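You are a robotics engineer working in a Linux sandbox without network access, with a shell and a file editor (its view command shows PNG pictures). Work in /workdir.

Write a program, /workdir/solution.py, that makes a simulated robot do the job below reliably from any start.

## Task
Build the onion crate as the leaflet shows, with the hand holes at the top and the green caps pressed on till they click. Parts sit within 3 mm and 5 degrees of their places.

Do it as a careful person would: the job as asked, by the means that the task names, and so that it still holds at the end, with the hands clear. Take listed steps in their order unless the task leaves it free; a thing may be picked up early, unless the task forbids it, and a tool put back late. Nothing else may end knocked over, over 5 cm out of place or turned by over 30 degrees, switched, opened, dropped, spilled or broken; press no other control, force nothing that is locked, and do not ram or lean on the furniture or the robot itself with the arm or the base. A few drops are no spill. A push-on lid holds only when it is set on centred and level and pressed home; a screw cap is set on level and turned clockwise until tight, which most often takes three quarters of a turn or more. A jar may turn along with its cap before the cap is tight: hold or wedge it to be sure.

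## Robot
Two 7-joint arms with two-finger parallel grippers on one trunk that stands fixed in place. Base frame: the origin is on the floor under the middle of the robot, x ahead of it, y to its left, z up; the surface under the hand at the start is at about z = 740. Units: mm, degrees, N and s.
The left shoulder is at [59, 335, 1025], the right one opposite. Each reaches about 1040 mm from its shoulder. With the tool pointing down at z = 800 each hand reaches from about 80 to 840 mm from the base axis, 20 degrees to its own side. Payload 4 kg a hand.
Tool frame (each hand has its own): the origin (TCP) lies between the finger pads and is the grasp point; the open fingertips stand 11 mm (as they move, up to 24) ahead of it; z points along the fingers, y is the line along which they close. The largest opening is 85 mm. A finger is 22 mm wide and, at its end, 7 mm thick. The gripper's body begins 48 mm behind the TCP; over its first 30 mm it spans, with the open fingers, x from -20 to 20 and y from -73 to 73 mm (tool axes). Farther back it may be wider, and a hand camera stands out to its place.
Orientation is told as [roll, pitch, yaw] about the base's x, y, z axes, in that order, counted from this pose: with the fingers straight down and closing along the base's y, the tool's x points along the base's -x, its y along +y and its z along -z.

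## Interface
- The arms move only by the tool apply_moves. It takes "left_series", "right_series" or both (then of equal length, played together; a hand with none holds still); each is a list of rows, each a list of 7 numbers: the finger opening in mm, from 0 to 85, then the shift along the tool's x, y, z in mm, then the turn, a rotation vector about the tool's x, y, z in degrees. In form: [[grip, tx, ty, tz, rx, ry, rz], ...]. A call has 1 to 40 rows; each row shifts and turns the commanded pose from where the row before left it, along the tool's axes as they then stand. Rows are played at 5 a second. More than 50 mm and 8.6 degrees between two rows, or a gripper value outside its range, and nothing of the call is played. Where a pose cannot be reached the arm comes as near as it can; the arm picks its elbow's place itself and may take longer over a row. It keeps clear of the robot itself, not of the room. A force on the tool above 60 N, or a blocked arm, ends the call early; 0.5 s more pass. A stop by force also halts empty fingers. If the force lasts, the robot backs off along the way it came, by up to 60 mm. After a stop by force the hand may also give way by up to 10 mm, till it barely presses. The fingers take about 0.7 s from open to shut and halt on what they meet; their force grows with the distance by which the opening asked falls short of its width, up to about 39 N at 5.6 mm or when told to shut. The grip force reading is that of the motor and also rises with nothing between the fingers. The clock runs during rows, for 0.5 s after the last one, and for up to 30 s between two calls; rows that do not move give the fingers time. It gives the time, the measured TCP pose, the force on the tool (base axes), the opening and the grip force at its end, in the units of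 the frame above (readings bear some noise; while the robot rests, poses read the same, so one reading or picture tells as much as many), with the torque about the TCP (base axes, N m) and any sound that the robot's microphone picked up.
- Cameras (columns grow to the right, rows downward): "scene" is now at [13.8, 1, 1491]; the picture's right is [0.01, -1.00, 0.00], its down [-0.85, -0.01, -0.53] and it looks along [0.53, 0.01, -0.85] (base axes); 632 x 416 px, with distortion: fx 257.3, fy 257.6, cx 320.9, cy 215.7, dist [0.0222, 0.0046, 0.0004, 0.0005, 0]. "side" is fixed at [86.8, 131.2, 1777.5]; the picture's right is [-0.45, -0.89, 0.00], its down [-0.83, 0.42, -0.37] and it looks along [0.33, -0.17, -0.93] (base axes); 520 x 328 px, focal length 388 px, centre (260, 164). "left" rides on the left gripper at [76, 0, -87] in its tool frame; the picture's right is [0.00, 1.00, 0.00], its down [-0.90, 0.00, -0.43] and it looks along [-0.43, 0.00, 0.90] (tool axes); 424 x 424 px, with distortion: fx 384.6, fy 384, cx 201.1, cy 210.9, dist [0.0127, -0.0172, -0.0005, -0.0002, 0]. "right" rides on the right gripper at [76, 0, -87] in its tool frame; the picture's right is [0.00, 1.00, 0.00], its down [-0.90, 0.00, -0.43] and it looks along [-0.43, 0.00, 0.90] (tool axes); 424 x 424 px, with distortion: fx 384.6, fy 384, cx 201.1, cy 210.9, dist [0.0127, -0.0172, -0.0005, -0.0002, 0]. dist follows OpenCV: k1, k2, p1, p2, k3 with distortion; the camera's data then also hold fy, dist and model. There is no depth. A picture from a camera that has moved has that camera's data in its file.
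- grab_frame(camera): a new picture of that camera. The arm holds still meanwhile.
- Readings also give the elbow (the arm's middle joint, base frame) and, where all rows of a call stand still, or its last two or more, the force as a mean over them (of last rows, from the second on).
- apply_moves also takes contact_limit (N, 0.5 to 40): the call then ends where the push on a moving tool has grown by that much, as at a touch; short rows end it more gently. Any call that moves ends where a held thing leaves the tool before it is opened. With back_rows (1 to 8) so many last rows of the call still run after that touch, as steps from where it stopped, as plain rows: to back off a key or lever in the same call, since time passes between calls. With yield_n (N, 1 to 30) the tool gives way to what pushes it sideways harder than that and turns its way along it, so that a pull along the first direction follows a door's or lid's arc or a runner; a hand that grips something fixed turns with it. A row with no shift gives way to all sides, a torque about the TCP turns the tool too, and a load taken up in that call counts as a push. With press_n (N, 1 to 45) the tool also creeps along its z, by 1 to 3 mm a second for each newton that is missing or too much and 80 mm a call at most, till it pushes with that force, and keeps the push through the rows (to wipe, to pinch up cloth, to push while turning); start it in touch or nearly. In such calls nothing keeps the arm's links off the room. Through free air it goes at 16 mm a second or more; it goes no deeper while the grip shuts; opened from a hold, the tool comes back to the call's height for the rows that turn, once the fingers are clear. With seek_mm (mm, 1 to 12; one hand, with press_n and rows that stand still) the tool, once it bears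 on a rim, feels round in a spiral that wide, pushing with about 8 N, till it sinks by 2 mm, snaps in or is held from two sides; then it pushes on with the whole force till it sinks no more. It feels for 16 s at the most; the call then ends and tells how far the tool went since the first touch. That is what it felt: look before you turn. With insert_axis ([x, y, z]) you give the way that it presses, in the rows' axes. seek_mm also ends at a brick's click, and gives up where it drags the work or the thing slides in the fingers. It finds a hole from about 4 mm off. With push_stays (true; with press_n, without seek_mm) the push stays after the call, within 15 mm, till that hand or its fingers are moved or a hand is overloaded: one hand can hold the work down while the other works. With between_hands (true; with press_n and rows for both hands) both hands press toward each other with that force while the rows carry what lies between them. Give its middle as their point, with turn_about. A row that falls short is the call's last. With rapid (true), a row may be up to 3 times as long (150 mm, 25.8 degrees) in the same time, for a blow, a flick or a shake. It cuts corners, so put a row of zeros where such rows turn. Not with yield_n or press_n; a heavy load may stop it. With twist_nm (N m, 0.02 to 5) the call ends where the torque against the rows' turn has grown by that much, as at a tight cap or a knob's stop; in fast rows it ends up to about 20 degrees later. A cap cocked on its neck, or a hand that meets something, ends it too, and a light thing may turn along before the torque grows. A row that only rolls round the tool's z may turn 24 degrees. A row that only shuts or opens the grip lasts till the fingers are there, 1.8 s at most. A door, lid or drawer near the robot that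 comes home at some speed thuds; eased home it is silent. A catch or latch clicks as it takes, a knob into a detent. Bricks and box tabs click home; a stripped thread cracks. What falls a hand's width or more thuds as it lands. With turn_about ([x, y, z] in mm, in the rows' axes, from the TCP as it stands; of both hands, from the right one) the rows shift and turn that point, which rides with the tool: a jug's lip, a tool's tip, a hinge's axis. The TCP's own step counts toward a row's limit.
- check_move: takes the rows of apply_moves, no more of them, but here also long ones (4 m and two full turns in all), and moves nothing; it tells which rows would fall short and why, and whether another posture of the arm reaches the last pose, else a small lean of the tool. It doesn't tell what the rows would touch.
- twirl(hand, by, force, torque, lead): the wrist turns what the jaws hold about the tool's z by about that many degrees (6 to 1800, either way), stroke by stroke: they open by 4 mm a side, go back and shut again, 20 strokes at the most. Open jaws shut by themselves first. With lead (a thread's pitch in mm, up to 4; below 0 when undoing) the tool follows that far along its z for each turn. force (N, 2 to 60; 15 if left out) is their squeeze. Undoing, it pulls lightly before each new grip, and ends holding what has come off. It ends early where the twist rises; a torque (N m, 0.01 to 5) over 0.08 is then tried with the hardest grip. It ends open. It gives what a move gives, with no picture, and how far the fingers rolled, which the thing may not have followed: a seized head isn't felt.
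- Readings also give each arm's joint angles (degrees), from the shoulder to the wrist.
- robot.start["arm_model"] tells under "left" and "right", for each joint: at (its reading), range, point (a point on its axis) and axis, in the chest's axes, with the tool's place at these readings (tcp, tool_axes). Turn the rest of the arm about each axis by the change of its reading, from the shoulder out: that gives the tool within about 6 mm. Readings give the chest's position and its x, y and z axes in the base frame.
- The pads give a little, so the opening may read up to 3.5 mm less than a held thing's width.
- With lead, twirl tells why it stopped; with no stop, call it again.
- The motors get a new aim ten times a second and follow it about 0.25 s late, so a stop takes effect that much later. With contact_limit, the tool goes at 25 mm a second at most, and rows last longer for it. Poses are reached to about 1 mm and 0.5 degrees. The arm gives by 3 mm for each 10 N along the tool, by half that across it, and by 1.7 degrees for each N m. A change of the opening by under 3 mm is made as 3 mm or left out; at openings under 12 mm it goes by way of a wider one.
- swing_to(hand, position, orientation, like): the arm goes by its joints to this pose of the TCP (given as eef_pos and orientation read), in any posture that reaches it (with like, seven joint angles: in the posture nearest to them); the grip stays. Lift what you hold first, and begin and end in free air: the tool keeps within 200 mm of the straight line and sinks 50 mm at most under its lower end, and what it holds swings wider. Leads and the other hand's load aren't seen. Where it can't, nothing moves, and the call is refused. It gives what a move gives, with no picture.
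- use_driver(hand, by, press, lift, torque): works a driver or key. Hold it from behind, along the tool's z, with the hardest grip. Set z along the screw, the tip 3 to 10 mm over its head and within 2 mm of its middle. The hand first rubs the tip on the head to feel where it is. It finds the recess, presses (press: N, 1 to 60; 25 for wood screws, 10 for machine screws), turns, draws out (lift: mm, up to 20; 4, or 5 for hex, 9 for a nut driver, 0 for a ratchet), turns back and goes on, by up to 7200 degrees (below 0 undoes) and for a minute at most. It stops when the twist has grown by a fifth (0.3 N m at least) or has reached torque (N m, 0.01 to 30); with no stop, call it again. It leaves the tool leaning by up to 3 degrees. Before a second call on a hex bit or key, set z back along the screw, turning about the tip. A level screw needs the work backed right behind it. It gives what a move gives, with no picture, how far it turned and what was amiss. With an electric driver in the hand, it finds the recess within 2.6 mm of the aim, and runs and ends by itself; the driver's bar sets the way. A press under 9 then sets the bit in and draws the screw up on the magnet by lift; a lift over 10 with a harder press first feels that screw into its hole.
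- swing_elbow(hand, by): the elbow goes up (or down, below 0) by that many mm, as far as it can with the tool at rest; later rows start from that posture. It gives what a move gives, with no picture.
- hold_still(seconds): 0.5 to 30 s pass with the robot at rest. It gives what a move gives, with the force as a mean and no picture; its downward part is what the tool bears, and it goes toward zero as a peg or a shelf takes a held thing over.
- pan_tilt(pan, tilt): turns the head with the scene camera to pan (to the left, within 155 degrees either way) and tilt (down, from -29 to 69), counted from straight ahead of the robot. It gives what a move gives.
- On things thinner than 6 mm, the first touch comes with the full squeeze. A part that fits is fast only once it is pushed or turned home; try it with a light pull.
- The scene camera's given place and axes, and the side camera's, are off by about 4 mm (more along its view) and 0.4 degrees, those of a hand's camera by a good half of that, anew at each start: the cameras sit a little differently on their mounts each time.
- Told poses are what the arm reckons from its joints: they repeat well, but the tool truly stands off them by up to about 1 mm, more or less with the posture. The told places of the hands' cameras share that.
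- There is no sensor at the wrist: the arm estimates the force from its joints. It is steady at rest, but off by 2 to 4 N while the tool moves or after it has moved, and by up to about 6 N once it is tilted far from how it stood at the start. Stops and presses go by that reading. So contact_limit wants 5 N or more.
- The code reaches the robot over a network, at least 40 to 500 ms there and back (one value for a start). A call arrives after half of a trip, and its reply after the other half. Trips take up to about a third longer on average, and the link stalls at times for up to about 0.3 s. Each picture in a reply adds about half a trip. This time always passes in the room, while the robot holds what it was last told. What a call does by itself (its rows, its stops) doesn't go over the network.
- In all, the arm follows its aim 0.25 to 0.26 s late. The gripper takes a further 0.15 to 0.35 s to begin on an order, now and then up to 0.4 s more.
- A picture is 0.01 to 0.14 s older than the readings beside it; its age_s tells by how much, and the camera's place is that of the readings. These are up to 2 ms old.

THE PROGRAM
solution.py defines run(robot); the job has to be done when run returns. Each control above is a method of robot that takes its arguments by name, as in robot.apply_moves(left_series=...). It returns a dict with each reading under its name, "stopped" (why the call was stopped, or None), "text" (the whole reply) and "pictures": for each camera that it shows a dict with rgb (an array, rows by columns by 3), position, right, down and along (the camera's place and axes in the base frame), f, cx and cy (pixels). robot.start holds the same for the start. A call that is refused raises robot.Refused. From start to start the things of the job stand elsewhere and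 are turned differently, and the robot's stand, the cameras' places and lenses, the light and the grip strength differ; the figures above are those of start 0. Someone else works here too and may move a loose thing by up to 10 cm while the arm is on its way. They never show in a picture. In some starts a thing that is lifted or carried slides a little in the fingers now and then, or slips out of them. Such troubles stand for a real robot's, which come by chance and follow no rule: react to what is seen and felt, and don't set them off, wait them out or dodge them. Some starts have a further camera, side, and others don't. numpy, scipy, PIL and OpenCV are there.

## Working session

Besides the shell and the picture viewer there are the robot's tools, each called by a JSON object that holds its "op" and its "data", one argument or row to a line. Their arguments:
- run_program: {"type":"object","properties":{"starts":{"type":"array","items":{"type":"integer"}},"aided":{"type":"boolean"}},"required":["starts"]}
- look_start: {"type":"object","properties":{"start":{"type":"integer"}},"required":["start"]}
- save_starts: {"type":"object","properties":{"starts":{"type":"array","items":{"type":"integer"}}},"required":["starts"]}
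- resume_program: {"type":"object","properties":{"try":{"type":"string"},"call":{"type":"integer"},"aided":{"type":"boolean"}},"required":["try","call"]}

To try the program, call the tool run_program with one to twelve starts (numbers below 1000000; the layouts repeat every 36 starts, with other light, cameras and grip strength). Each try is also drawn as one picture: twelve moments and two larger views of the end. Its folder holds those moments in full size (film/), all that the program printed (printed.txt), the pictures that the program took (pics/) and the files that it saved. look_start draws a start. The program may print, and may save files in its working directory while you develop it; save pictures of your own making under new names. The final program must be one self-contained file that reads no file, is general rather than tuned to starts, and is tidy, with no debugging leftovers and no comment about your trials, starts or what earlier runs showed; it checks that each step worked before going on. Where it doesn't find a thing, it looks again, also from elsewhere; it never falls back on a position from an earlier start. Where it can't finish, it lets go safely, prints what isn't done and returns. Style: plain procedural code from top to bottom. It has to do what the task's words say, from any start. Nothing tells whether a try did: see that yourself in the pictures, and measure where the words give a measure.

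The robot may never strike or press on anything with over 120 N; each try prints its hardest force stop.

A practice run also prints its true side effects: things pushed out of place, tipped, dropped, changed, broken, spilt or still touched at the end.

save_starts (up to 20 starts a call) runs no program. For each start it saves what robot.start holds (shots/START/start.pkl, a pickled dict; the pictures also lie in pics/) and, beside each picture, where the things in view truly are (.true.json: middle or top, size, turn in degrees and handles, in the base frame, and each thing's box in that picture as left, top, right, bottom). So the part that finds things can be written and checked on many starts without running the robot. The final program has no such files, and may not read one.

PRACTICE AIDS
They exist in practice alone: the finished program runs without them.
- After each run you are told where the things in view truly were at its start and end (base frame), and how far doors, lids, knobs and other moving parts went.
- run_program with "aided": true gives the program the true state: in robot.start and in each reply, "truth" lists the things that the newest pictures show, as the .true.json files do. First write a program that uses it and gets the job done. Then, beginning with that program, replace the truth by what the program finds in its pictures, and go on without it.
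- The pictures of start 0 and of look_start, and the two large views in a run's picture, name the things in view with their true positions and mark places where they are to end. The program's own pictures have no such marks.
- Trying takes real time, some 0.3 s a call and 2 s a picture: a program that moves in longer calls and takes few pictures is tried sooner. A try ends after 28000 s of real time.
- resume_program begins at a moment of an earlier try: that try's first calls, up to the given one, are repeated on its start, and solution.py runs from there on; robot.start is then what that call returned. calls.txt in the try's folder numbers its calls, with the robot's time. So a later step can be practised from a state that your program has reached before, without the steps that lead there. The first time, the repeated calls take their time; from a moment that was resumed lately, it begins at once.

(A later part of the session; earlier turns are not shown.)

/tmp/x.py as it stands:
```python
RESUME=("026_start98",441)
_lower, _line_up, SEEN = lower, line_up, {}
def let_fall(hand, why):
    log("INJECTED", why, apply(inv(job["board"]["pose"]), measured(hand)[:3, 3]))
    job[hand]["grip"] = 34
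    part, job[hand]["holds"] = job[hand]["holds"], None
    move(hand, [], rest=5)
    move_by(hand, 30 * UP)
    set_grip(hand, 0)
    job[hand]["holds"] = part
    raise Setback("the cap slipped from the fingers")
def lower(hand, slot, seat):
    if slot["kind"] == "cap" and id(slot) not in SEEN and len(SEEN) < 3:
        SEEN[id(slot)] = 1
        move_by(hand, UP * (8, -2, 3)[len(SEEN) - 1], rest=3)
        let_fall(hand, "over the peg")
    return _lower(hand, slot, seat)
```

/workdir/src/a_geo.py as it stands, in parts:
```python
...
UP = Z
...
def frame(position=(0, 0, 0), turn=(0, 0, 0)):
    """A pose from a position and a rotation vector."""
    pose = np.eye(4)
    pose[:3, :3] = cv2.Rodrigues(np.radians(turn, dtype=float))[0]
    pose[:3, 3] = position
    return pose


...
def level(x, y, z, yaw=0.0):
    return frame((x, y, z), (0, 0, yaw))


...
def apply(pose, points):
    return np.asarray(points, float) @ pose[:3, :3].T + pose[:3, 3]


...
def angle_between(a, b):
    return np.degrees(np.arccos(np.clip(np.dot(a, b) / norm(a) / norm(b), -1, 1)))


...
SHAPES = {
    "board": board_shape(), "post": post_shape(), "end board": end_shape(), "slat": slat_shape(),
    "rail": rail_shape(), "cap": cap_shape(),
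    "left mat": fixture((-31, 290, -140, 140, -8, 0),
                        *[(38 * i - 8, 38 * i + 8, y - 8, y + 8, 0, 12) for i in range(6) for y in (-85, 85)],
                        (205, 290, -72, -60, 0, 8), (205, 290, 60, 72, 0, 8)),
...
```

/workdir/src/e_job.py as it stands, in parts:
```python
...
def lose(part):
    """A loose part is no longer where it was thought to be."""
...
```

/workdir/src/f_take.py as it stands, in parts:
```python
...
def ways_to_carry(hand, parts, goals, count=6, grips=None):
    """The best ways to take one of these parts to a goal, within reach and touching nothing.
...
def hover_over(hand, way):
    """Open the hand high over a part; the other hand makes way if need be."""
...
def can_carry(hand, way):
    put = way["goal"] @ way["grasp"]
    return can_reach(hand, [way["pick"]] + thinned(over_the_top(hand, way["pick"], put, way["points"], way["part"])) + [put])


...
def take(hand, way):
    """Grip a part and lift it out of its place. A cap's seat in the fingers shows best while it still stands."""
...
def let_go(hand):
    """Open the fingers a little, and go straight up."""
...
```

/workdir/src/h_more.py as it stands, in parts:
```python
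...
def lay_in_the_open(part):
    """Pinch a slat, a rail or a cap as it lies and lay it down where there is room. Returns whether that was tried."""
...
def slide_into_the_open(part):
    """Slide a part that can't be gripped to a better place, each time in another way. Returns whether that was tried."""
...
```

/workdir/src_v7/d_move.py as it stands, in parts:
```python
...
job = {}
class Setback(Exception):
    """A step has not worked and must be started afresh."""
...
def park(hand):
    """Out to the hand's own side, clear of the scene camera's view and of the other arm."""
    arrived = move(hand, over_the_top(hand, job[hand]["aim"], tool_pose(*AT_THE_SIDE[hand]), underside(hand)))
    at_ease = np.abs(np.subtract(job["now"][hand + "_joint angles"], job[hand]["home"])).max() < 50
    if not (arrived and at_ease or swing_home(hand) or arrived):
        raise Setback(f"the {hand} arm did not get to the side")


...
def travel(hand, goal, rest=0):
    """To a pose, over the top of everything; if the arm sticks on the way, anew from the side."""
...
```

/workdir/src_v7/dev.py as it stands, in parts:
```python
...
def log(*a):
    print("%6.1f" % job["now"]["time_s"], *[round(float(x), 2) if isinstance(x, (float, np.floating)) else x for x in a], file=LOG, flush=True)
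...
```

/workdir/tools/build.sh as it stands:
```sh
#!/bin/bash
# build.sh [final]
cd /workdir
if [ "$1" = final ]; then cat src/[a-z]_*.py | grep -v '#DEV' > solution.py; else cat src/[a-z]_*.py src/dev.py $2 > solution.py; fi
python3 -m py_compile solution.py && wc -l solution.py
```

```bash
cd /workdir; cat > /tmp/tight.py <<'EOF'
_carry_directly, _make_ready, DONE = carry_directly, make_ready, []
def carry_directly(parts, slots):
    if parts and parts[0]["kind"] == "cap" and len(slots) not in DONE:
        DONE.append(len(slots))
        cap = parts[0]
        where, point, tilt = SPOTS[4 - len(slots)]
        spot = apply(job[where]["pose"], point)
        def goals(part, grasp):
            spin = level(0, 0, 0, np.degrees(np.arctan2(grasp[0, 1], grasp[1, 1] + 1e-6)))
            for up, sign, yaw in itertools.product((0, 12), (1, -1), range(0, 360, 30)):
                goal = level(*(spot + up * UP), yaw) @ frame(turn=(0, sign * tilt, 0)) @ spin @ frame(-SHAPES["cap"]["middle"])
                yield up / 6 + (angle_between((goal @ grasp)[:3, 2], -UP) / 40) ** 2, goal
        for way in ways_to_carry("right", [cap], goals):
            park("left")
            if hover_over("right", way) and can_carry("right", way):
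                take("right", way)
                travel("right", way["goal"] @ way["grasp"], rest=2)
                log("INJECTED tight", where, point, tilt, way["goal"][:3, 3])
                let_go("right")
                cap["pose"] = way["goal"]; lose(cap)
                FORCE[:] = [MODES[4 - len(slots)]]
                raise Setback("injected")
    return _carry_directly(parts, slots)
FORCE = []
def make_ready(part):
    mode = FORCE.pop() if FORCE else None
    if mode == "pinch" and lay_in_the_open(part): return True
    if mode == "slide" and slide_into_the_open(part): return True
    return _make_ready(part)
EOF
(echo 'RESUME=("026_start98",441)'; echo 'SPOTS=[("right mat",(35,30,20),85),("board",(140,20,8),80),("right mat",(112,-20,20),90),("board",(20,-102,8),80)]; MODES=["pinch","pinch","slide","pinch"]'; cat /tmp/tight.py) > /tmp/x.py; tools/build.sh dev /tmp/x.py
```

```text
2477 solution.py
```

{"op": "resume_program", "data": {
  "try": "026_start98",
  "call": 441
}}

```text
start 98: the program ran to its end; ended at 1613 s after 538 calls; force stops 0; side effects: none; picture: runs/030_start98/film.png
truly, at the start (base frame, mm): bottom board middle [582.0, 34.0, 749.0], turned -89.0 degrees; slat middle [410.0, 320.0, 765.0], turned -90.0 degrees; slat middle [448.0, 320.0, 765.0], turned -90.0 degrees; slat middle [486.0, 320.0, 765.0], turned -90.0 degrees; slat middle [524.0, 320.0, 765.0], turned -90.0 degrees; slat middle [562.0, 320.0, 765.0], turned -90.0 degrees; slat middle [600.0, 320.0, 765.0], turned -90.0 degrees; top rail middle [632.0, 320.0, 761.0], turned -90.0 degrees; top rail middle [680.0, 320.0, 761.0], turned -90.0 degrees; corner post middle [510.0, -164.0, 820.0], turned -90.0 degrees; corner post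 middle [510.0, -228.0, 820.0], turned -90.0 degrees; corner post middle [510.0, -292.0, 820.0], turned -90.0 degrees; corner post middle [510.0, -356.0, 820.0], turned -90.0 degrees; end board middle [590.0, -260.0, 799.0], turned -90.0 degrees; end board middle [655.0, -260.0, 799.0], turned -90.0 degrees; ball cap middle [456.0, -108.0, 751.0], turned 94.0 degrees
truly, at the end (base frame, mm): bottom board middle [582.0, 34.0, 749.0], turned -89.0 degrees; slat middle [517.0, 34.0, 843.0], turned 91.0 degrees; slat middle [647.0, 35.0, 809.0], turned 91.0 degrees; slat middle [517.0, 34.0, 809.0], turned -89.0 degrees; slat middle [647.0, 35.0, 775.0], turned 91.0 degrees; slat middle [517.0, 33.0, 775.0], turned -89.0 degrees; slat middle [647.0, 35.0, 843.0], turned 91.0 degrees; top rail middle [517.0, 33.0, 866.0], turned -89.0 degrees; top rail middle [647.0, 35.0, 866.0], turned 91.0 degrees; corner post middle [515.0, 138.0, 812.0], turned -88.0 degrees; corner post middle [519.0, -72.0, 812.0], turned 1.0 degrees; corner post middle [645.0, 140.0, 812.0], turned -179.0 degrees; corner post middle [649.0, -70.0, 812.0], turned 90.0 degrees; end board middle [581.0, 139.0, 809.0], turned -180.0 degrees; end board middle [583.0, -71.0, 809.0], turned 1.0 degrees; ball cap middle [645.0, 140.0, 883.0], turned 99.0 degrees
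Setback: injected
Setback: the cap slipped from the fingers
Setback: injected
Setback: injected
Setback: injected
The crate is built.
```

```bash
cd /workdir; grep -vE "view |green|outline|crate |held|  off|resync" runs/030_start98/log.txt | cut -c1-190
```

```text
 658.0 CHECKPOINT call 442 cap 4 cpu 0.52
 683.0    hole 0.14 [-0.78  0.59 -0.18]
 683.0 cap [ 429.26 -292.57  759.  ] tilt 0.0 [0. 0. 1.] 0.85
 691.1 take cap [ 0.36 -2.68 -0.   -0.   -0.   -0.  ] found 0.73 50 lag [ 0.34  1.03 -0.92] None
 697.0 gripped True 24.0 [-0.6, 1.4, -1.3]
 697.0    in fingers [-0.3   0.13 -0.1  -0.12 -0.15 -0.23] 0.42
 707.4 INJECTED tight right mat (35, 30, 20) 85 [ 534.51 -224.49  767.  ]
 712.0 SETBACK injected 
 718.9 board [ 0.56  0.84  0.   -0.   -0.   -0.07] 0.84 0.0 [582.68  34.56 758.     0.    -0.   -89.13]
 739.9    hole 0.0 [ 0.79 -0.61 -0.02]
 739.9 cap [ 542.95 -235.44  759.65] tilt 80.98 [ 0.86 -0.49  0.16] 0.72
 739.9 PINCH right 0.34 (2.1, 0) 26 [-16.54  -0.71  12.85] (np.float64(180.0), array([0., 5.])) [ 445.15 -295.52  759.2 ]
 748.0 take cap [-0.12  0.14 -0.77  0.    0.    0.  ] found 0.64 48 lag [ 0.74  0.42 -0.78] None
 753.7 gripped True 24.7 [-0.4, 1.0, 0.1]
 767.2 SETBACK the cap slipped from the fingers 
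 781.1 board [-0.34  0.06  0.   -0.   -0.    0.  ] 0.86 0.0 [582.73  34.9  758.     0.    -0.   -89.13]
 802.6    hole 0.59 [-0.05 -0.99  0.11]
 802.6 cap [ 438.98 -293.08  759.72] tilt 103.68 [ 0.01  0.97 -0.24] 0.73
 802.6 turn right 6.09 (1.4, 0) leans [  0. -45.] [ 0.   46.68] to [ 510.57 -198.35  768.7 ] [-0.1   0.18  0.98]
 812.8 take cap [-0.07  0.04  0.29  0.   -0.   -0.  ] found 0.69 47 lag [ 1.09 -0.55  0.21] None
 818.9 gripped True 23.5 [-0.4, -0.9, -0.5]
 818.9    in fingers [-0.41 -0.25  0.31 -0.08 -0.06 -0.02] 0.64
 826.4   push 10 6 - [ 0.3 -0.2 -8.3] [0.9, 0.5, 1.3]
 847.3    hole 0.06 [ 0.28  0.92 -0.28]
 847.3 cap [ 509.78 -196.84  776.75] tilt 0.0 [0. 0. 1.] 0.87
 847.3 WAY right cap 0.15 room (3.5, 0) grasp [ 0.   -0.   27.22] [0. 0.] rolls 54 19
 862.3 take cap [-0.05 -0.23 -0.   -0.    0.   -0.  ] found 0.81 40 lag [-0.14  0.28 -1.09] None
 868.3 gripped True 23.3 [1.0, 0.1, -0.4]
 868.3    in fingers [-1.12  0.21  0.54  0.33 -0.29 -0.14] 0.87
 880.5   push 17.73 7 - [  1.1   0.1 -14.6] [-1.6, -0.9, 5.1]
 880.5 down short 0.8
 883.6    NEW heard snap
 883.6   push 22.4 28 stopped [ 0.1  0.3 -3.9] [0.6, -1.2, -0.5]
 888.9 CHECKPOINT call 572 cap 3 cpu 24.7
 910.9    hole 0.1 [ 0.82 -0.51 -0.27]
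 910.9 cap [ 415.26 -227.5   758.96] tilt 0.0 [-0.  0.  1.] 0.79
 919.4 take cap [ 0.96 -0.1  -0.   -0.    0.   -0.  ] found 0.88 48 lag [-0.27  0.57  0.55] None
 925.4 gripped True 23.3 [0.1, -0.9, -1.4]
 925.4    in fingers [ 0.32 -0.17 -0.39 -0.09  0.01  0.1 ] 0.71
 932.6 INJECTED tight board (140, 20, 8) 80 [604.2  -93.95 764.  ]
 937.2 SETBACK injected 
 944.5    home right [-27.6, 10.9, 2.3, 87.9, -0.4, 81.3, 120.0]
 948.4 board [-0.5   0.5   0.    0.   -0.   -0.08] 0.82 0.0 [582.55  34.91 758.     0.    -0.   -89.2 ]
 970.3    hole 0.18 [-0.81  0.54  0.21]
 970.3 cap [ 605.76 -109.12  751.98] tilt 85.89 [-0.15 -0.99  0.07] 0.78
 970.3 PINCH right 0.66 (1.5, 6) 26 [-22.1    0.43  15.95] (np.float64(90.0), array([  0., -10.])) [ 428.14 -258.7   760.18]
 976.0 take cap [-0.03  0.48 -0.42 -0.   -0.   -0.  ] found 0.65 47 lag [ 0.5   0.32 -0.15] None
 981.8 gripped True 23.5 [1.0, 0.2, -0.4]
 996.7   push 173.61 7 stopped [   1.3    0.9 -172.2] [1.2, 0.6, 0.0]
1019.9    hole 0.7 [-0.98  0.18  0.07]
1019.9 cap [ 439.98 -258.8   759.86] tilt 92.9 [ 0.99 -0.13 -0.05] 0.77
1019.9 turn right 5.0 (1.3, 0) leans [  0. -35.] [-0.  45.9] to [ 510.57 -198.35  768.11] [-0.1   0.18  0.98]
1029.5 take cap [-0.2  -0.74  3.88  0.    0.   -0.  ] found 0.67 47 lag [ 1.   -1.14 -0.81] None
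1035.3 gripped True 23.3 [1.7, -0.1, -0.8]
1035.3    in fingers [ 0.27 -0.02 -0.34 -0.13  0.1   0.08] 0.91
1044.3   push 10 6 stopped [ 0.   0.1 -6.6] [0.9, -0.7, -1.3]
1065.7    hole 0.12 [ 0.13  0.98 -0.13]
1065.7 cap [ 510.93 -198.01  776.55] tilt 0.0 [0. 0. 1.] 0.93
1065.7 WAY right cap 0.21 room (3.5, 0) grasp [-0.   -0.   27.22] [0. 0.] rolls 24 30
1080.0 take cap [-0.14 -0.52 -0.   -0.    0.   -0.  ] found 0.94 31 lag [ 0.54 -0.04 -0.06] None
1085.7 gripped True 23.3 [0.7, -0.8, 0.1]
1085.7    in fingers [-0.52 -0.18 -0.98  0.01 -0.08 -0.01] 0.76
1097.9   push 17.8 7 stopped [ 0.2 -0.3 -6.8] [0.9, -0.7, -0.1]
1097.9 down short 8.67
1097.9 then 0.44 8.8 [-0.29  0.33  8.8   0.19  0.17 -0.12]
1106.9   push 18.79 7 - [  0.2   0.7 -16.1] [0.9, -0.4, 3.6]
1106.9 down short 0.36
1110.0    NEW heard snap
1110.0   push 22.4 28 - [ 1.3  0.4 -4.6] [-2.9, -2.6, 26.9]
1116.2 CHECKPOINT call 705 cap 2 cpu 50.87
1138.5    hole 0.22 [-0.27 -0.96  0.08]
1138.5 cap [ 455.64 -108.72  751.53] tilt 0.0 [ 0. -0.  1.] 0.75
1151.7 take cap [-0.14 -0.21 -0.   -0.    0.    0.  ] found 0.69 42 lag [ 1.08 -0.24  0.3 ] None
1157.5 gripped True 23.3 [1.0, 0.4, -1.9]
1157.5    in fingers [-0.57  0.14 -0.44 -0.1  -0.15 -0.07] 1.0
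1165.0 INJECTED tight right mat (112, -20, 20) 90 [ 633.02 -280.08  768.  ]
1170.5 SETBACK injected 
1177.3    home right [-28.1, 10.7, 2.0, 88.3, -0.6, 80.9, 120.1]
1181.8 board [-0.47  0.29 -0.    0.   -0.   -0.2 ] 0.7 0.0 [582.02  34.67 758.    -0.     0.   -89.18]
1202.5    hole 0.22 [ 0.95 -0.1   0.31]
1202.5 cap [ 622.96 -278.44  760.07] tilt 59.72 [0.86 0.01 0.5 ] 0.82
1202.5 SLIDE right cap [ -0. -97.   0.] 2 [ 0.   27.   12.65] (np.float64(90.0), array([0., 0.]))
1221.2   push 50 7 stopped [  0.1   0.1 -21.4] [-0.1, -0.7, 0.7]
1222.3    pressing [1.0, -0.2, -0.9] [0.94 0.54 0.99]
1266.1    hole 0.16 [-0.79  0.54 -0.31]
1266.1 cap [ 577.34 -393.3   758.55] tilt 0.0 [-0.  0.  1.] 0.87
1266.1 WAY right cap 0.4 room (2.8, 2) grasp [ 1.37 -2.36 28.99] [ 0. 10.] rolls 124 -27
1283.0 take cap [ 0.54 -0.46 -0.    0.   -0.    0.  ] found 0.69 36 lag [-1.66 -0.5   1.1 ] None
1288.9 gripped True 24.0 [0.8, -0.5, -0.3]
1288.9    in fingers [-0.59  0.39 -0.49 -0.09 -0.09 -0.13] 0.64
1302.4   push 17.24 7 - [  0.    0.3 -14.9] [0.2, 0.1, 2.0]
1302.4 down short 0.0
1305.6    NEW heard snap
1305.6   push 22.4 28 - [ 2.   2.2 -4.4] [-2.5, -3.8, 23.3]
1311.7 CHECKPOINT call 811 cap 1 cpu 80.76
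1335.2    hole 0.42 [ 0.95 -0.1   0.31]
1335.2 cap [ 621.53 -372.65  759.14] tilt 102.06 [-0.97  0.1  -0.21] 0.71
1335.2 turn right 7.48 (1.3, 6) leans [  0. -45.] [ 0.   45.06] to [ 510.57 -198.35  768.53] [-0.1   0.18  0.98]
1343.2 take cap [ 0.1   0.3  -0.47 -0.   -0.    0.  ] found 0.67 47 lag [ 1.68 -0.5   0.7 ] None
1349.0 gripped True 23.3 [-0.3, 0.6, 0.6]
1349.0    in fingers [-0.16  0.    0.5  -0.25 -0.26 -0.22] 0.59
1357.3   push 10 6 - [ 0.1 -0.4 -7.7] [0.4, -0.7, 0.9]
1378.8    hole 0.07 [ 0.75 -0.62 -0.22]
1378.8 cap [ 511.03 -194.6   776.62] tilt 0.0 [0. 0. 1.] 0.87
1391.7 take cap [ 0.16 -0.65 -0.    0.    0.    0.  ] found 0.86 43 lag [ 0.24 -0.43 -0.39] None
1398.1 gripped True 24.0 [1.2, -0.6, -1.6]
1398.1    in fingers [ 0.45 -0.01 -0.35  0.12  0.27 -0.2 ] 0.78
1406.2 INJECTED tight board (20, -102, 8) 80 [491.59  12.4  764.  ]
1411.2 SETBACK injected 
1419.0 board [-0.53  0.23 -0.    0.   -0.   -0.23] 0.72 0.0 [582.1   34.83 758.    -0.    -0.   -89.17]
1436.0    hole 0.85 [-0.95 -0.06  0.3 ]
1436.0 cap [443.08  -2.51 751.28] tilt 104.29 [ 0.97  0.06 -0.25] 0.69
1436.0 PINCH right 0.19 (4.2, 0) 26 [-16.1   0.    7.4] (np.float64(-4.329011087082428e-15), array([ 0., -0.])) [ 450.61 -259.7   763.84]
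1451.2 take cap [ 0.11 -1.58 -0.44 -0.    0.    0.  ] found 0.92 73 lag [0.73 0.26 1.02] None
1456.8 gripped True 23.3 [1.2, 0.0, -0.5]
1472.5   push 175.5 7 stopped [   0.5   -0.3 -174.9] [1.2, -0.9, 0.4]
1495.6    hole 0.68 [0.89 0.05 0.46]
1495.6 cap [ 441.3  -259.91  759.75] tilt 114.32 [-0.91  0.03 -0.41] 0.7
1495.6 turn right 11.21 (1.4, 6) leans [-14.28 -29.41] [ 0.   61.07] to [ 511.71 -200.33  769.58] [-0.2   0.35  0.91]
1501.0 take cap [-0.13  0.72  0.29  0.   -0.   -0.  ] found 0.69 51 lag [ 1.1   0.55 -0.08] None
1506.7 gripped True 23.5 [0.5, 0.6, -1.3]
1506.7    in fingers [ 0.68 -0.07 -0.3  -0.07  0.25 -0.17] 0.77
1514.8   push 10 6 - [-0.1 -0.5 -8.3] [-0.2, -0.9, 2.3]
1536.7    hole 0.12 [-0.85  0.48 -0.23]
1536.7 cap [ 515.65 -201.34  776.7 ] tilt 0.0 [0. 0. 1.] 0.91
1536.7 WAY right cap 0.79 room (1.5, 0) grasp [ 3.8  -3.8  27.56] [ 0. 20.] rolls 127 1
1545.4    check left 5 row 3, 4 (row 3: joint 6 at its end (1 is at the shoulder); short by 27.0 mm and 11.0 degrees; another posture
1552.7 take cap [ 0.13 -0.21 -0.   -0.   -0.    0.  ] found 0.85 38 lag [-1.39  0.03  0.07] None
1558.3 gripped True 24.0 [0.1, -0.4, -0.5]
1558.3    in fingers [-0.33  0.15  0.01  0.    0.07  0.01] 0.83
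1576.8   push 17.79 7 - [  0.2   0.5 -14. ] [0.8, 0.4, 3.8]
1576.8 down short 1.46
1580.0    NEW heard snap
1580.0   push 22.4 28 - [ 3.4  2.1 -2.2] [-3.7, -3.7, 24.1]
1605.6 inspect [('s', 0.54, 109), ('s', 0.76, 153), ('s', 0.64, 172), ('s', 0.74, 180), ('s', 0.72, 204), ('s', 0.68, 60), ('r', 0.95, 769), ('r', 0.88, 613), ('p', 0.86, 131), ('p', 0.59, 1
1613.3    home left [-47.0, 12.0, -22.0, 87.6, 4.5, 81.2, 114.6]
```

```bash
cd /workdir; rm -rf src_v8; cp -r src src_v8; echo 'DROP={"cap":0.5,"post":0.06,"slat":0.08,"rail":0.15,"end board":0.15,"rows":(3,24)}' > /tmp/x.py; tools/build.sh dev /tmp/x.py
```

```text
2447 solution.py
```

{"op": "run_program", "data": {
  "starts": [8,86,78,84,74,99]
}}

```text
start 8: the program ran to its end; ended at 1514 s after 800 calls; force stops 0; side effects: none; picture: runs/031_start8/film.png
truly, at the start (base frame, mm): bottom board middle [518.0, 54.0, 749.0], turned -163.0 degrees; slat middle [360.0, 370.0, 765.0], turned -90.0 degrees; slat middle [398.0, 370.0, 765.0], turned -90.0 degrees; slat middle [436.0, 370.0, 765.0], turned -90.0 degrees; slat middle [474.0, 370.0, 765.0], turned -90.0 degrees; slat middle [512.0, 370.0, 765.0], turned -90.0 degrees; slat middle [550.0, 370.0, 765.0], turned -90.0 degrees; top rail middle [582.0, 370.0, 761.0], turned -90.0 degrees; top rail middle [630.0, 370.0, 761.0], turned -90.0 degrees; corner post middle [442.0, -128.0, 820.0], turned -88.0 degrees; corner post middle [444.0, -192.0, 820.0], turned -88.0 degrees; corner post middle [446.0, -256.0, 820.0], turned -88.0 degrees; corner post middle [448.0, -320.0, 820.0], turned -88.0 degrees; end board middle [525.0, -221.0, 799.0], turned -88.0 degrees; end board middle [590.0, -219.0, 799.0], turned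 -88.0 degrees; ball cap middle [495.0, -134.0, 759.0], turned 21.0 degrees
truly, at the end (base frame, mm): bottom board middle [518.0, 53.0, 749.0], turned -163.0 degrees; slat middle [500.0, 116.0, 843.0], turned -163.0 degrees; slat middle [538.0, -9.0, 809.0], turned -163.0 degrees; slat middle [500.0, 116.0, 809.0], turned -163.0 degrees; slat middle [538.0, -9.0, 775.0], turned -163.0 degrees; slat middle [499.0, 115.0, 775.0], turned -163.0 degrees; slat middle [538.0, -9.0, 843.0], turned -163.0 degrees; top rail middle [538.0, -9.0, 866.0], turned -163.0 degrees; top rail middle [500.0, 116.0, 866.0], turned -163.0 degrees; corner post middle [399.0, 85.0, 812.0], turned -74.0 degrees; corner post middle [437.0, -40.0, 812.0], turned 17.0 degrees; corner post middle [600.0, 146.0, 812.0], turned -163.0 degrees; corner post middle [638.0, 22.0, 812.0], turned 107.0 degrees; end board middle [418.0, 22.0, 809.0], turned -73.0 degrees; end board middle [619.0, 84.0, 809.0], turned -73.0 degrees; ball cap middle [600.0, -22.0, 752.0], turned -127.0 degrees
Setback: the slat slipped from the fingers
Setback: the cap slipped from the fingers
Setback: the cap is not where it was
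Setback: the cap slipped from the fingers
Setback: a cap could not be turned upright
Setback: a cap could not be turned upright
Setback: a cap could not be turned upright
Setback: a cap could not be turned upright
Setback: a cap could not be turned upright
Setback: a cap could not be turned upright
Setback: a cap could not be turned upright
Setback: a cap could not be turned upright
Setback: a cap could not be turned upright
Not done: 2 x cap

start 86: the program ran to its end; ended at 1306 s after 795 calls; force stops 0; side effects: none; picture: runs/031_start86/film.png
truly, at the start (base frame, mm): bottom board middle [529.0, -11.0, 749.0], turned 2.0 degrees; slat middle [360.0, 320.0, 765.0], turned -90.0 degrees; slat middle [398.0, 320.0, 765.0], turned -90.0 degrees; slat middle [436.0, 320.0, 765.0], turned -90.0 degrees; slat middle [474.0, 320.0, 765.0], turned -90.0 degrees; slat middle [512.0, 320.0, 765.0], turned -90.0 degrees; slat middle [550.0, 320.0, 765.0], turned -90.0 degrees; top rail middle [582.0, 320.0, 761.0], turned -90.0 degrees; top rail middle [630.0, 320.0, 761.0], turned -90.0 degrees; corner post middle [460.0, -164.0, 820.0], turned -90.0 degrees; corner post middle [460.0, -228.0, 820.0], turned -90.0 degrees; corner post middle [460.0, -292.0, 820.0], turned -90.0 degrees; corner post middle [460.0, -356.0, 820.0], turned -90.0 degrees; end board middle [540.0, -260.0, 799.0], turned -90.0 degrees; end board middle [605.0, -260.0, 799.0], turned -90.0 degrees; ball cap middle [508.0, -160.0, 759.0], turned 142.0 degrees
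truly, at the end (base frame, mm): bottom board middle [529.0, -11.0, 749.0], turned 2.0 degrees; slat middle [527.0, 55.0, 843.0], turned -177.0 degrees; slat middle [532.0, -76.0, 809.0], turned -178.0 degrees; slat middle [527.0, 55.0, 809.0], turned 3.0 degrees; slat middle [532.0, -76.0, 775.0], turned -178.0 degrees; slat middle [526.0, 54.0, 775.0], turned 2.0 degrees; slat middle [532.0, -76.0, 843.0], turned -178.0 degrees; top rail middle [531.0, -76.0, 866.0], turned -178.0 degrees; top rail middle [526.0, 55.0, 866.0], turned 3.0 degrees; corner post middle [637.0, -71.0, 812.0], turned 92.0 degrees; corner post middle [631.0, 59.0, 812.0], turned -178.0 degrees; corner post middle [427.0, -80.0, 812.0], turned 2.0 degrees; corner post middle [421.0, 50.0, 812.0], turned -88.0 degrees; end board middle [424.0, -15.0, 809.0], turned 92.0 degrees; end board middle [634.0, -6.0, 809.0], turned 92.0 degrees; ball cap middle [631.0, 59.0, 883.0], turned 14.0 degrees
Setback: the end board slipped from the fingers
Setback: the slat slipped from the fingers
Setback: the slat slipped from the fingers
The crate is built.

start 78: the program ran to its end; ended at 1728 s after 865 calls; force stops 0; side effects: none; picture: runs/031_start78/film.png
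truly, at the start (base frame, mm): bottom board middle [631.0, 143.0, 749.0], turned -177.0 degrees; slat middle [460.0, 412.0, 765.0], turned -93.0 degrees; slat middle [498.0, 410.0, 765.0], turned -93.0 degrees; slat middle [536.0, 409.0, 765.0], turned -93.0 degrees; slat middle [574.0, 407.0, 765.0], turned -93.0 degrees; slat middle [612.0, 405.0, 765.0], turned -93.0 degrees; slat middle [650.0, 403.0, 765.0], turned -93.0 degrees; top rail middle [682.0, 402.0, 761.0], turned -93.0 degrees; top rail middle [730.0, 399.0, 761.0], turned -93.0 degrees; corner post middle [562.0, -65.0, 820.0], turned -90.0 degrees; corner post middle [562.0, -129.0, 820.0], turned -90.0 degrees; corner post middle [563.0, -193.0, 820.0], turned -90.0 degrees; corner post middle [563.0, -257.0, 820.0], turned -90.0 degrees; end board middle [642.0, -160.0, 799.0], turned -90.0 degrees; end board middle [707.0, -160.0, 799.0], turned -90.0 degrees; ball cap middle [512.0, -35.0, 759.0], turned 77.0 degrees
truly, at the end (base frame, mm): bottom board middle [562.0, 103.0, 749.0], turned -177.0 degrees; slat middle [565.0, 38.0, 843.0], turned 3.0 degrees; slat middle [559.0, 168.0, 843.0], turned 3.0 degrees; slat middle [566.0, 38.0, 775.0], turned 3.0 degrees; slat middle [559.0, 167.0, 809.0], turned 3.0 degrees; slat middle [559.0, 168.0, 775.0], turned 3.0 degrees; slat middle [565.0, 38.0, 809.0], turned 3.0 degrees; top rail middle [559.0, 168.0, 866.0], turned 3.0 degrees; top rail middle [565.0, 38.0, 866.0], turned -177.0 degrees; corner post middle [454.0, 162.0, 812.0], turned -87.0 degrees; corner post middle [664.0, 173.0, 812.0], turned -177.0 degrees; corner post middle [670.0, 43.0, 812.0], turned 93.0 degrees; corner post middle [460.0, 33.0, 812.0], turned 3.0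 degrees; end board middle [457.0, 98.0, 809.0], turned 92.0 degrees; end board middle [667.0, 109.0, 809.0], turned -88.0 degrees; ball cap middle [664.0, 173.0, 883.0], turned -7.0 degrees
Setback: the slat slipped from the fingers
Setback: the slat had to be moved first
Setback: the cap slipped from the fingers
Setback: the cap slipped from the fingers
Setback: the cap slipped from the fingers
The crate is built.

start 84: the program ran to its end; ended at 1330 s after 809 calls; force stops 0; side effects: none; picture: runs/031_start84/film.png
truly, at the start (base frame, mm): bottom board middle [481.0, 67.0, 749.0], turned -4.0 degrees; slat middle [310.0, 370.0, 765.0], turned -90.0 degrees; slat middle [348.0, 370.0, 765.0], turned -90.0 degrees; slat middle [386.0, 370.0, 765.0], turned -90.0 degrees; slat middle [424.0, 370.0, 765.0], turned -90.0 degrees; slat middle [462.0, 370.0, 765.0], turned -90.0 degrees; slat middle [500.0, 370.0, 765.0], turned -90.0 degrees; top rail middle [532.0, 370.0, 761.0], turned -90.0 degrees; top rail middle [580.0, 370.0, 761.0], turned -90.0 degrees; corner post middle [410.0, -114.0, 820.0], turned -90.0 degrees; corner post middle [410.0, -178.0, 820.0], turned -90.0 degrees; corner post middle [410.0, -242.0, 820.0], turned -90.0 degrees; corner post middle [410.0, -306.0, 820.0], turned -90.0 degrees; end board middle [490.0, -210.0, 799.0], turned -90.0 degrees; end board middle [555.0, -210.0, 799.0], turned -90.0 degrees; ball cap middle [336.0, -93.0, 759.0], turned 135.0 degrees
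truly, at the end (base frame, mm): bottom board middle [481.0, 67.0, 749.0], turned -4.0 degrees; slat middle [478.0, 2.0, 843.0], turned 177.0 degrees; slat middle [478.0, 2.0, 809.0], turned 177.0 degrees; slat middle [486.0, 132.0, 809.0], turned -3.0 degrees; slat middle [478.0, 2.0, 775.0], turned 177.0 degrees; slat middle [486.0, 132.0, 775.0], turned -3.0 degrees; slat middle [485.0, 132.0, 843.0], turned -3.0 degrees; top rail middle [478.0, 3.0, 866.0], turned 177.0 degrees; top rail middle [486.0, 132.0, 866.0], turned -4.0 degrees; corner post middle [582.0, -4.0, 812.0], turned 86.0 degrees; corner post middle [590.0, 126.0, 812.0], turned 177.0 degrees; corner post middle [373.0, 8.0, 812.0], turned -3.0 degrees; corner post middle [381.0, 138.0, 812.0], turned -94.0 degrees; end board middle [377.0, 74.0, 809.0], turned 86.0 degrees; end board middle [586.0, 61.0, 809.0], turned -94.0 degrees; ball cap middle [590.0, 125.0, 884.0], turned 155.0 degrees
Setback: the end board slipped from the fingers
Setback: the cap slipped from the fingers
Setback: the cap slipped from the fingers
The crate is built.

start 74: the program ran to its end; ended at 1566 s after 904 calls; force stops 0; side effects: none; picture: runs/031_start74/film.png
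truly, at the start (base frame, mm): bottom board middle [585.0, -20.0, 749.0], turned -90.0 degrees; slat middle [410.0, 270.0, 765.0], turned -90.0 degrees; slat middle [448.0, 270.0, 765.0], turned -90.0 degrees; slat middle [486.0, 270.0, 765.0], turned -90.0 degrees; slat middle [524.0, 270.0, 765.0], turned -90.0 degrees; slat middle [562.0, 270.0, 765.0], turned -90.0 degrees; slat middle [600.0, 270.0, 765.0], turned -90.0 degrees; top rail middle [632.0, 270.0, 761.0], turned -90.0 degrees; top rail middle [680.0, 270.0, 761.0], turned -90.0 degrees; corner post middle [501.0, -224.0, 820.0], turned -86.0 degrees; corner post middle [505.0, -288.0, 820.0], turned -86.0 degrees; corner post middle [509.0, -352.0, 820.0], turned -86.0 degrees; corner post middle [514.0, -416.0, 820.0], turned -86.0 degrees; end board middle [587.0, -314.0, 799.0], turned -86.0 degrees; end board middle [652.0, -310.0, 799.0], turned -86.0 degrees; ball cap middle [552.0, -191.0, 759.0], turned -104.0 degrees
truly, at the end (base frame, mm): bottom board middle [553.0, -14.0, 749.0], turned -94.0 degrees; slat middle [619.0, -17.0, 809.0], turned 86.0 degrees; slat middle [489.0, -9.0, 843.0], turned -94.0 degrees; slat middle [489.0, -9.0, 809.0], turned -94.0 degrees; slat middle [619.0, -17.0, 775.0], turned 86.0 degrees; slat middle [489.0, -9.0, 775.0], turned -94.0 degrees; slat middle [619.0, -17.0, 843.0], turned -94.0 degrees; top rail middle [619.0, -18.0, 866.0], turned 87.0 degrees; top rail middle [489.0, -9.0, 866.0], turned -94.0 degrees; corner post middle [482.0, -114.0, 812.0], turned -4.0 degrees; corner post middle [625.0, 87.0, 812.0], turned 176.0 degrees; corner post middle [496.0, 95.0, 812.0], turned -94.0 degrees; corner post middle [612.0, -122.0, 812.0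], turned 86.0 degrees; end board middle [561.0, 91.0, 809.0], turned -3.0 degrees; end board middle [548.0, -118.0, 809.0], turned -3.0 degrees; ball cap middle [612.0, -122.0, 883.0], turned -164.0 degrees
Setback: the cap is not where it was
Setback: the cap slipped from the fingers
Setback: the cap slipped from the fingers
Setback: the cap slipped from the fingers
The crate is built.

start 99: the program ran to its end; ended at 1253 s after 863 calls; force stops 0; side effects: none; picture: runs/031_start99/film.png
truly, at the start (base frame, mm): bottom board middle [490.0, 28.0, 749.0], turned -94.0 degrees; slat middle [310.0, 320.0, 765.0], turned -90.0 degrees; slat middle [348.0, 320.0, 765.0], turned -90.0 degrees; slat middle [386.0, 320.0, 765.0], turned -90.0 degrees; slat middle [424.0, 320.0, 765.0], turned -90.0 degrees; slat middle [462.0, 320.0, 765.0], turned -90.0 degrees; slat middle [500.0, 320.0, 765.0], turned -90.0 degrees; top rail middle [532.0, 320.0, 761.0], turned -90.0 degrees; top rail middle [580.0, 320.0, 761.0], turned -90.0 degrees; corner post middle [410.0, -164.0, 820.0], turned -90.0 degrees; corner post middle [410.0, -228.0, 820.0], turned -90.0 degrees; corner post middle [410.0, -292.0, 820.0], turned -90.0 degrees; corner post middle [410.0, -356.0, 820.0], turned -90.0 degrees; end board middle [490.0, -260.0, 799.0], turned -90.0 degrees; end board middle [555.0, -260.0, 799.0], turned -90.0 degrees; ball cap middle [461.0, -162.0, 759.0], turned -43.0 degrees
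truly, at the end (base frame, mm): bottom board middle [490.0, 28.0, 749.0], turned -94.0 degrees; slat middle [426.0, 34.0, 843.0], turned -94.0 degrees; slat middle [555.0, 24.0, 809.0], turned 86.0 degrees; slat middle [426.0, 33.0, 809.0], turned -94.0 degrees; slat middle [555.0, 24.0, 775.0], turned 86.0 degrees; slat middle [426.0, 33.0, 775.0], turned 86.0 degrees; slat middle [555.0, 24.0, 843.0], turned 86.0 degrees; top rail middle [425.0, 33.0, 866.0], turned -94.0 degrees; top rail middle [554.0, 23.0, 866.0], turned 86.0 degrees; corner post middle [562.0, 128.0, 812.0], turned 176.0 degrees; corner post middle [433.0, 138.0, 812.0], turned -94.0 degrees; corner post middle [418.0, -72.0, 812.0], turned -5.0 degrees; corner post middle [548.0, -81.0, 812.0], turned 85.0 degrees; end board middle [482.0, -77.0, 809.0], turned 176.0 degrees; end board middle [498.0, 133.0, 809.0], turned 176.0 degrees; ball cap middle [562.0, 128.0, 883.0], turned -132.0 degrees
Setback: the cap slipped from the fingers
The crate is built.
```

```bash
cd /workdir && ls && cat tools/build.sh && wc -l src/*.py && diff -r src src_v8 && echo same && ls runs | tail -20
```

```text
__pycache__
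pics
runs
shots
solution.py
src
src_v1
src_v2
src_v3
src_v4
src_v5
src_v6
src_v7
src_v8
start0
tools
view
#!/bin/bash
# build.sh [final]
cd /workdir
if [ "$1" = final ]; then cat src/[a-z]_*.py | grep -v '#DEV' > solution.py; else cat src/[a-z]_*.py src/dev.py $2 > solution.py; fi
python3 -m py_compile solution.py && wc -l solution.py
   255 src/a_geo.py
   305 src/b_vis.py
   150 src/c_find.py
   355 src/d_move.py
    80 src/dev.py
   125 src/e_job.py
   223 src/f_take.py
   256 src/g_put.py
   314 src/h_more.py
   161 src/i_lost.py
   222 src/z_run.py
  2446 total
same
027_start102
027_start103
027_start104
027_start105
027_start106
027_start107
028_start72
028_start78
028_start8
028_start86
028_start93
028_start97
029_start98
030_start98
031_start74
031_start78
031_start8
031_start84
031_start86
031_start99
```

```bash
cd /workdir && ls runs/031_start8 && tail -60 runs/031_start8/log.txt | cut -c1-220; cat runs/031_start8/printed.txt | tail -30
```

```text
calls.txt
film
film.png
k001_cal_right.pkl
k002_cal_left.pkl
k003_board.pkl
k004_take_post.pkl
k005_held_post.pkl
k006_held_post.pkl
k007_held_post.pkl
k008_placed_post.pkl
k009_take_post.pkl
k010_held_post.pkl
k011_held_post.pkl
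k012_held_post.pkl
k013_held_post.pkl
k014_placed_post.pkl
k015_take_post.pkl
k016_held_post.pkl
k017_held_post.pkl
k018_held_post.pkl
k019_placed_post.pkl
k020_take_post.pkl
k021_held_post.pkl
k022_held_post.pkl
k023_held_post.pkl
k024_placed_post.pkl
k025_take_end_board.pkl
k026_held_end_board.pkl
k027_held_end_board.pkl
k028_held_end_board.pkl
k029_held_end_board.pkl
k030_placed_end_board.pkl
k031_take_end_board.pkl
k032_held_end_board.pkl
k033_held_end_board.pkl
k034_held_end_board.pkl
k035_placed_end_board.pkl
k036_take_slat.pkl
k037_held_slat.pkl
k038_held_slat.pkl
k039_held_slat.pkl
k040_placed_slat.pkl
k041_take_slat.pkl
k042_held_slat.pkl
k043_held_slat.pkl
k044_held_slat.pkl
k045_placed_slat.pkl
k046_take_slat.pkl
k047_board.pkl
k048_lost_slat.pkl
k049_take_slat.pkl
k050_held_slat.pkl
k051_held_slat.pkl
k052_held_slat.pkl
k053_held_slat.pkl
k054_placed_slat.pkl
k055_take_slat.pkl
k056_held_slat.pkl
k057_held_slat.pkl
k058_held_slat.pkl
k059_held_slat.pkl
k060_placed_slat.pkl
k061_take_slat.pkl
k062_held_slat.pkl
k063_held_slat.pkl
k064_held_slat.pkl
k065_placed_slat.pkl
k066_take_rail.pkl
k067_held_rail.pkl
k068_held_rail.pkl
k069_held_rail.pkl
k070_placed_rail.pkl
k071_take_rail.pkl
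k072_held_rail.pkl
k073_held_rail.pkl
k074_placed_rail.pkl
k075_cap.pkl
k076_take_cap.pkl
k077_gripped_cap.pkl
k078_held_cap.pkl
k079_held_cap.pkl
k080_cap.pkl
k081_take_cap.pkl
k082_gripped_cap.pkl
k083_board.pkl
k084_cap.pkl
k085_cap.pkl
k086_take_cap.pkl
k087_board.pkl
k088_cap.pkl
k089_cap.pkl
k090_take_cap.pkl
k091_gripped_cap.pkl
k092_held_cap.pkl
k093_held_cap.pkl
k094_cap.pkl
k095_take_cap.pkl
k096_gripped_cap.pkl
k097_board.pkl
k098_cap.pkl
k099_cap.pkl
k100_board.pkl
k101_cap.pkl
k102_board.pkl
k103_cap.pkl
k104_board.pkl
k105_cap.pkl
k106_board.pkl
k107_cap.pkl
k108_board.pkl
k109_cap.pkl
k110_board.pkl
k111_cap.pkl
k112_board.pkl
k113_cap.pkl
k114_board.pkl
k115_cap.pkl
log.txt
pics
printed.txt
s0030.pkl
s0060.pkl
s0093.pkl
s0123.pkl
s0152.pkl
s0185.pkl
s0219.pkl
s0247.pkl
s0276.pkl
s0308.pkl
s0340.pkl
s0372.pkl
s0400.pkl
s0429.pkl
s0454.pkl
s0491.pkl
s0609.pkl
solution.py
1187.7    view left 45 3 -91
1190.0    view left 135 41 -128
1195.4    view left 225 12 7
1199.9    view left 315 6 112
1199.9    green [0.   2.5  2.76] 2.62
1199.9    hole 0.0 [0.02 0.04 1.  ]
1199.9    outline 1.41
1199.9 cap [522.51   1.68 768.73] tilt 62.8 [0.15 0.88 0.46] 0.79
1199.9 SETBACK a cap could not be turned upright 
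1239.6 board [ 0.16  0.18 -0.   -0.    0.    0.  ] 0.77 0.0 [520.28  52.52 758.     0.    -0.    17.23]
1242.6    view left 45 3 -91
1245.0    view left 135 42 -128
1250.2    view left 225 12 7
1254.9    view left 315 3 131
1254.9    green [0.   2.5  2.77] 2.59
1254.9    hole 0.0 [0.02 0.04 1.  ]
1254.9    outline 1.26
1254.9 cap [522.43   1.66 769.02] tilt 63.13 [0.15 0.88 0.45] 0.76
1254.9 SETBACK a cap could not be turned upright 
1294.3 board [ 0.36 -0.16 -0.    0.   -0.    0.03] 0.78 0.0 [520.67  52.48 758.     0.    -0.    17.26]
1297.3    view left 45 3 -91
1299.6    view left 135 42 -128
1304.9    view left 225 12 7
1309.2    view left 315 6 112
1309.2    green [0.   2.5  2.48] 2.59
1309.2    hole 0.0 [0.02 0.04 1.  ]
1309.2    outline 1.36
1309.2 cap [522.47   1.8  768.62] tilt 62.88 [0.13 0.88 0.46] 0.75
1309.2 SETBACK a cap could not be turned upright 
1348.1 board [-0.19  0.04 -0.   -0.   -0.    0.01] 0.77 0.0 [520.48  52.47 758.     0.    -0.    17.27]
1351.4    view left 45 3 -91
1353.8    view left 135 42 -128
1359.1    view left 225 12 7
1363.8    view left 315 4 131
1363.8    green [0.   2.5  2.88] 2.59
1363.8    hole 0.0 [0.02 0.04 1.  ]
1363.8    outline 1.29
1363.8 cap [522.4    1.91 768.81] tilt 65.35 [0.16 0.89 0.42] 0.8
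1363.8 SETBACK a cap could not be turned upright 
1402.6    home left [-47.0, 12.3, -22.5, 87.2, 5.0, 81.6, 114.2]
1406.2 board [-0.61 -0.08 -0.    0.    0.   -0.04] 0.78 0.0 [519.93  52.21 758.     0.    -0.    17.22]
1409.7    view left 45 3 -91
1412.3    view left 135 42 -128
1417.6    view left 225 12 7
1422.6    view left 315 4 131
1422.6    green [0.   2.5  2.69] 2.62
1422.6    hole 0.0 [0.02 0.04 1.  ]
1422.6    outline 1.17
1422.6 cap [522.11   1.55 768.51] tilt 61.6 [0.17 0.86 0.48] 0.77
1422.6 SETBACK a cap could not be turned upright 
1462.0 board [ 0.15 -0.09 -0.    0.   -0.    0.  ] 0.78 0.0 [520.09  52.17 758.     0.    -0.    17.23]
1465.4    view left 45 3 -91
1468.2    view left 135 42 -128
1473.8    view left 225 12 7
1478.3    view left 315 6 112
1478.3    green [0.   2.5  2.99] 2.61
1478.3    hole 0.0 [0.02 0.04 1.  ]
1478.3    outline 1.24
1478.3 cap [522.22   1.66 768.95] tilt 60.72 [0.13 0.86 0.49] 0.79
1478.3 SETBACK a cap could not be turned upright 
Setback: the slat slipped from the fingers
Setback: the cap slipped from the fingers
Setback: the cap is not where it was
Setback: the cap slipped from the fingers
Setback: a cap could not be turned upright
Setback: a cap could not be turned upright
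Setback: a cap could not be turned upright
Setback: a cap could not be turned upright
Setback: a cap could not be turned upright
Setback: a cap could not be turned upright
Setback: a cap could not be turned upright
Setback: a cap could not be turned upright
Setback: a cap could not be turned upright
Not done: 2 x cap
```

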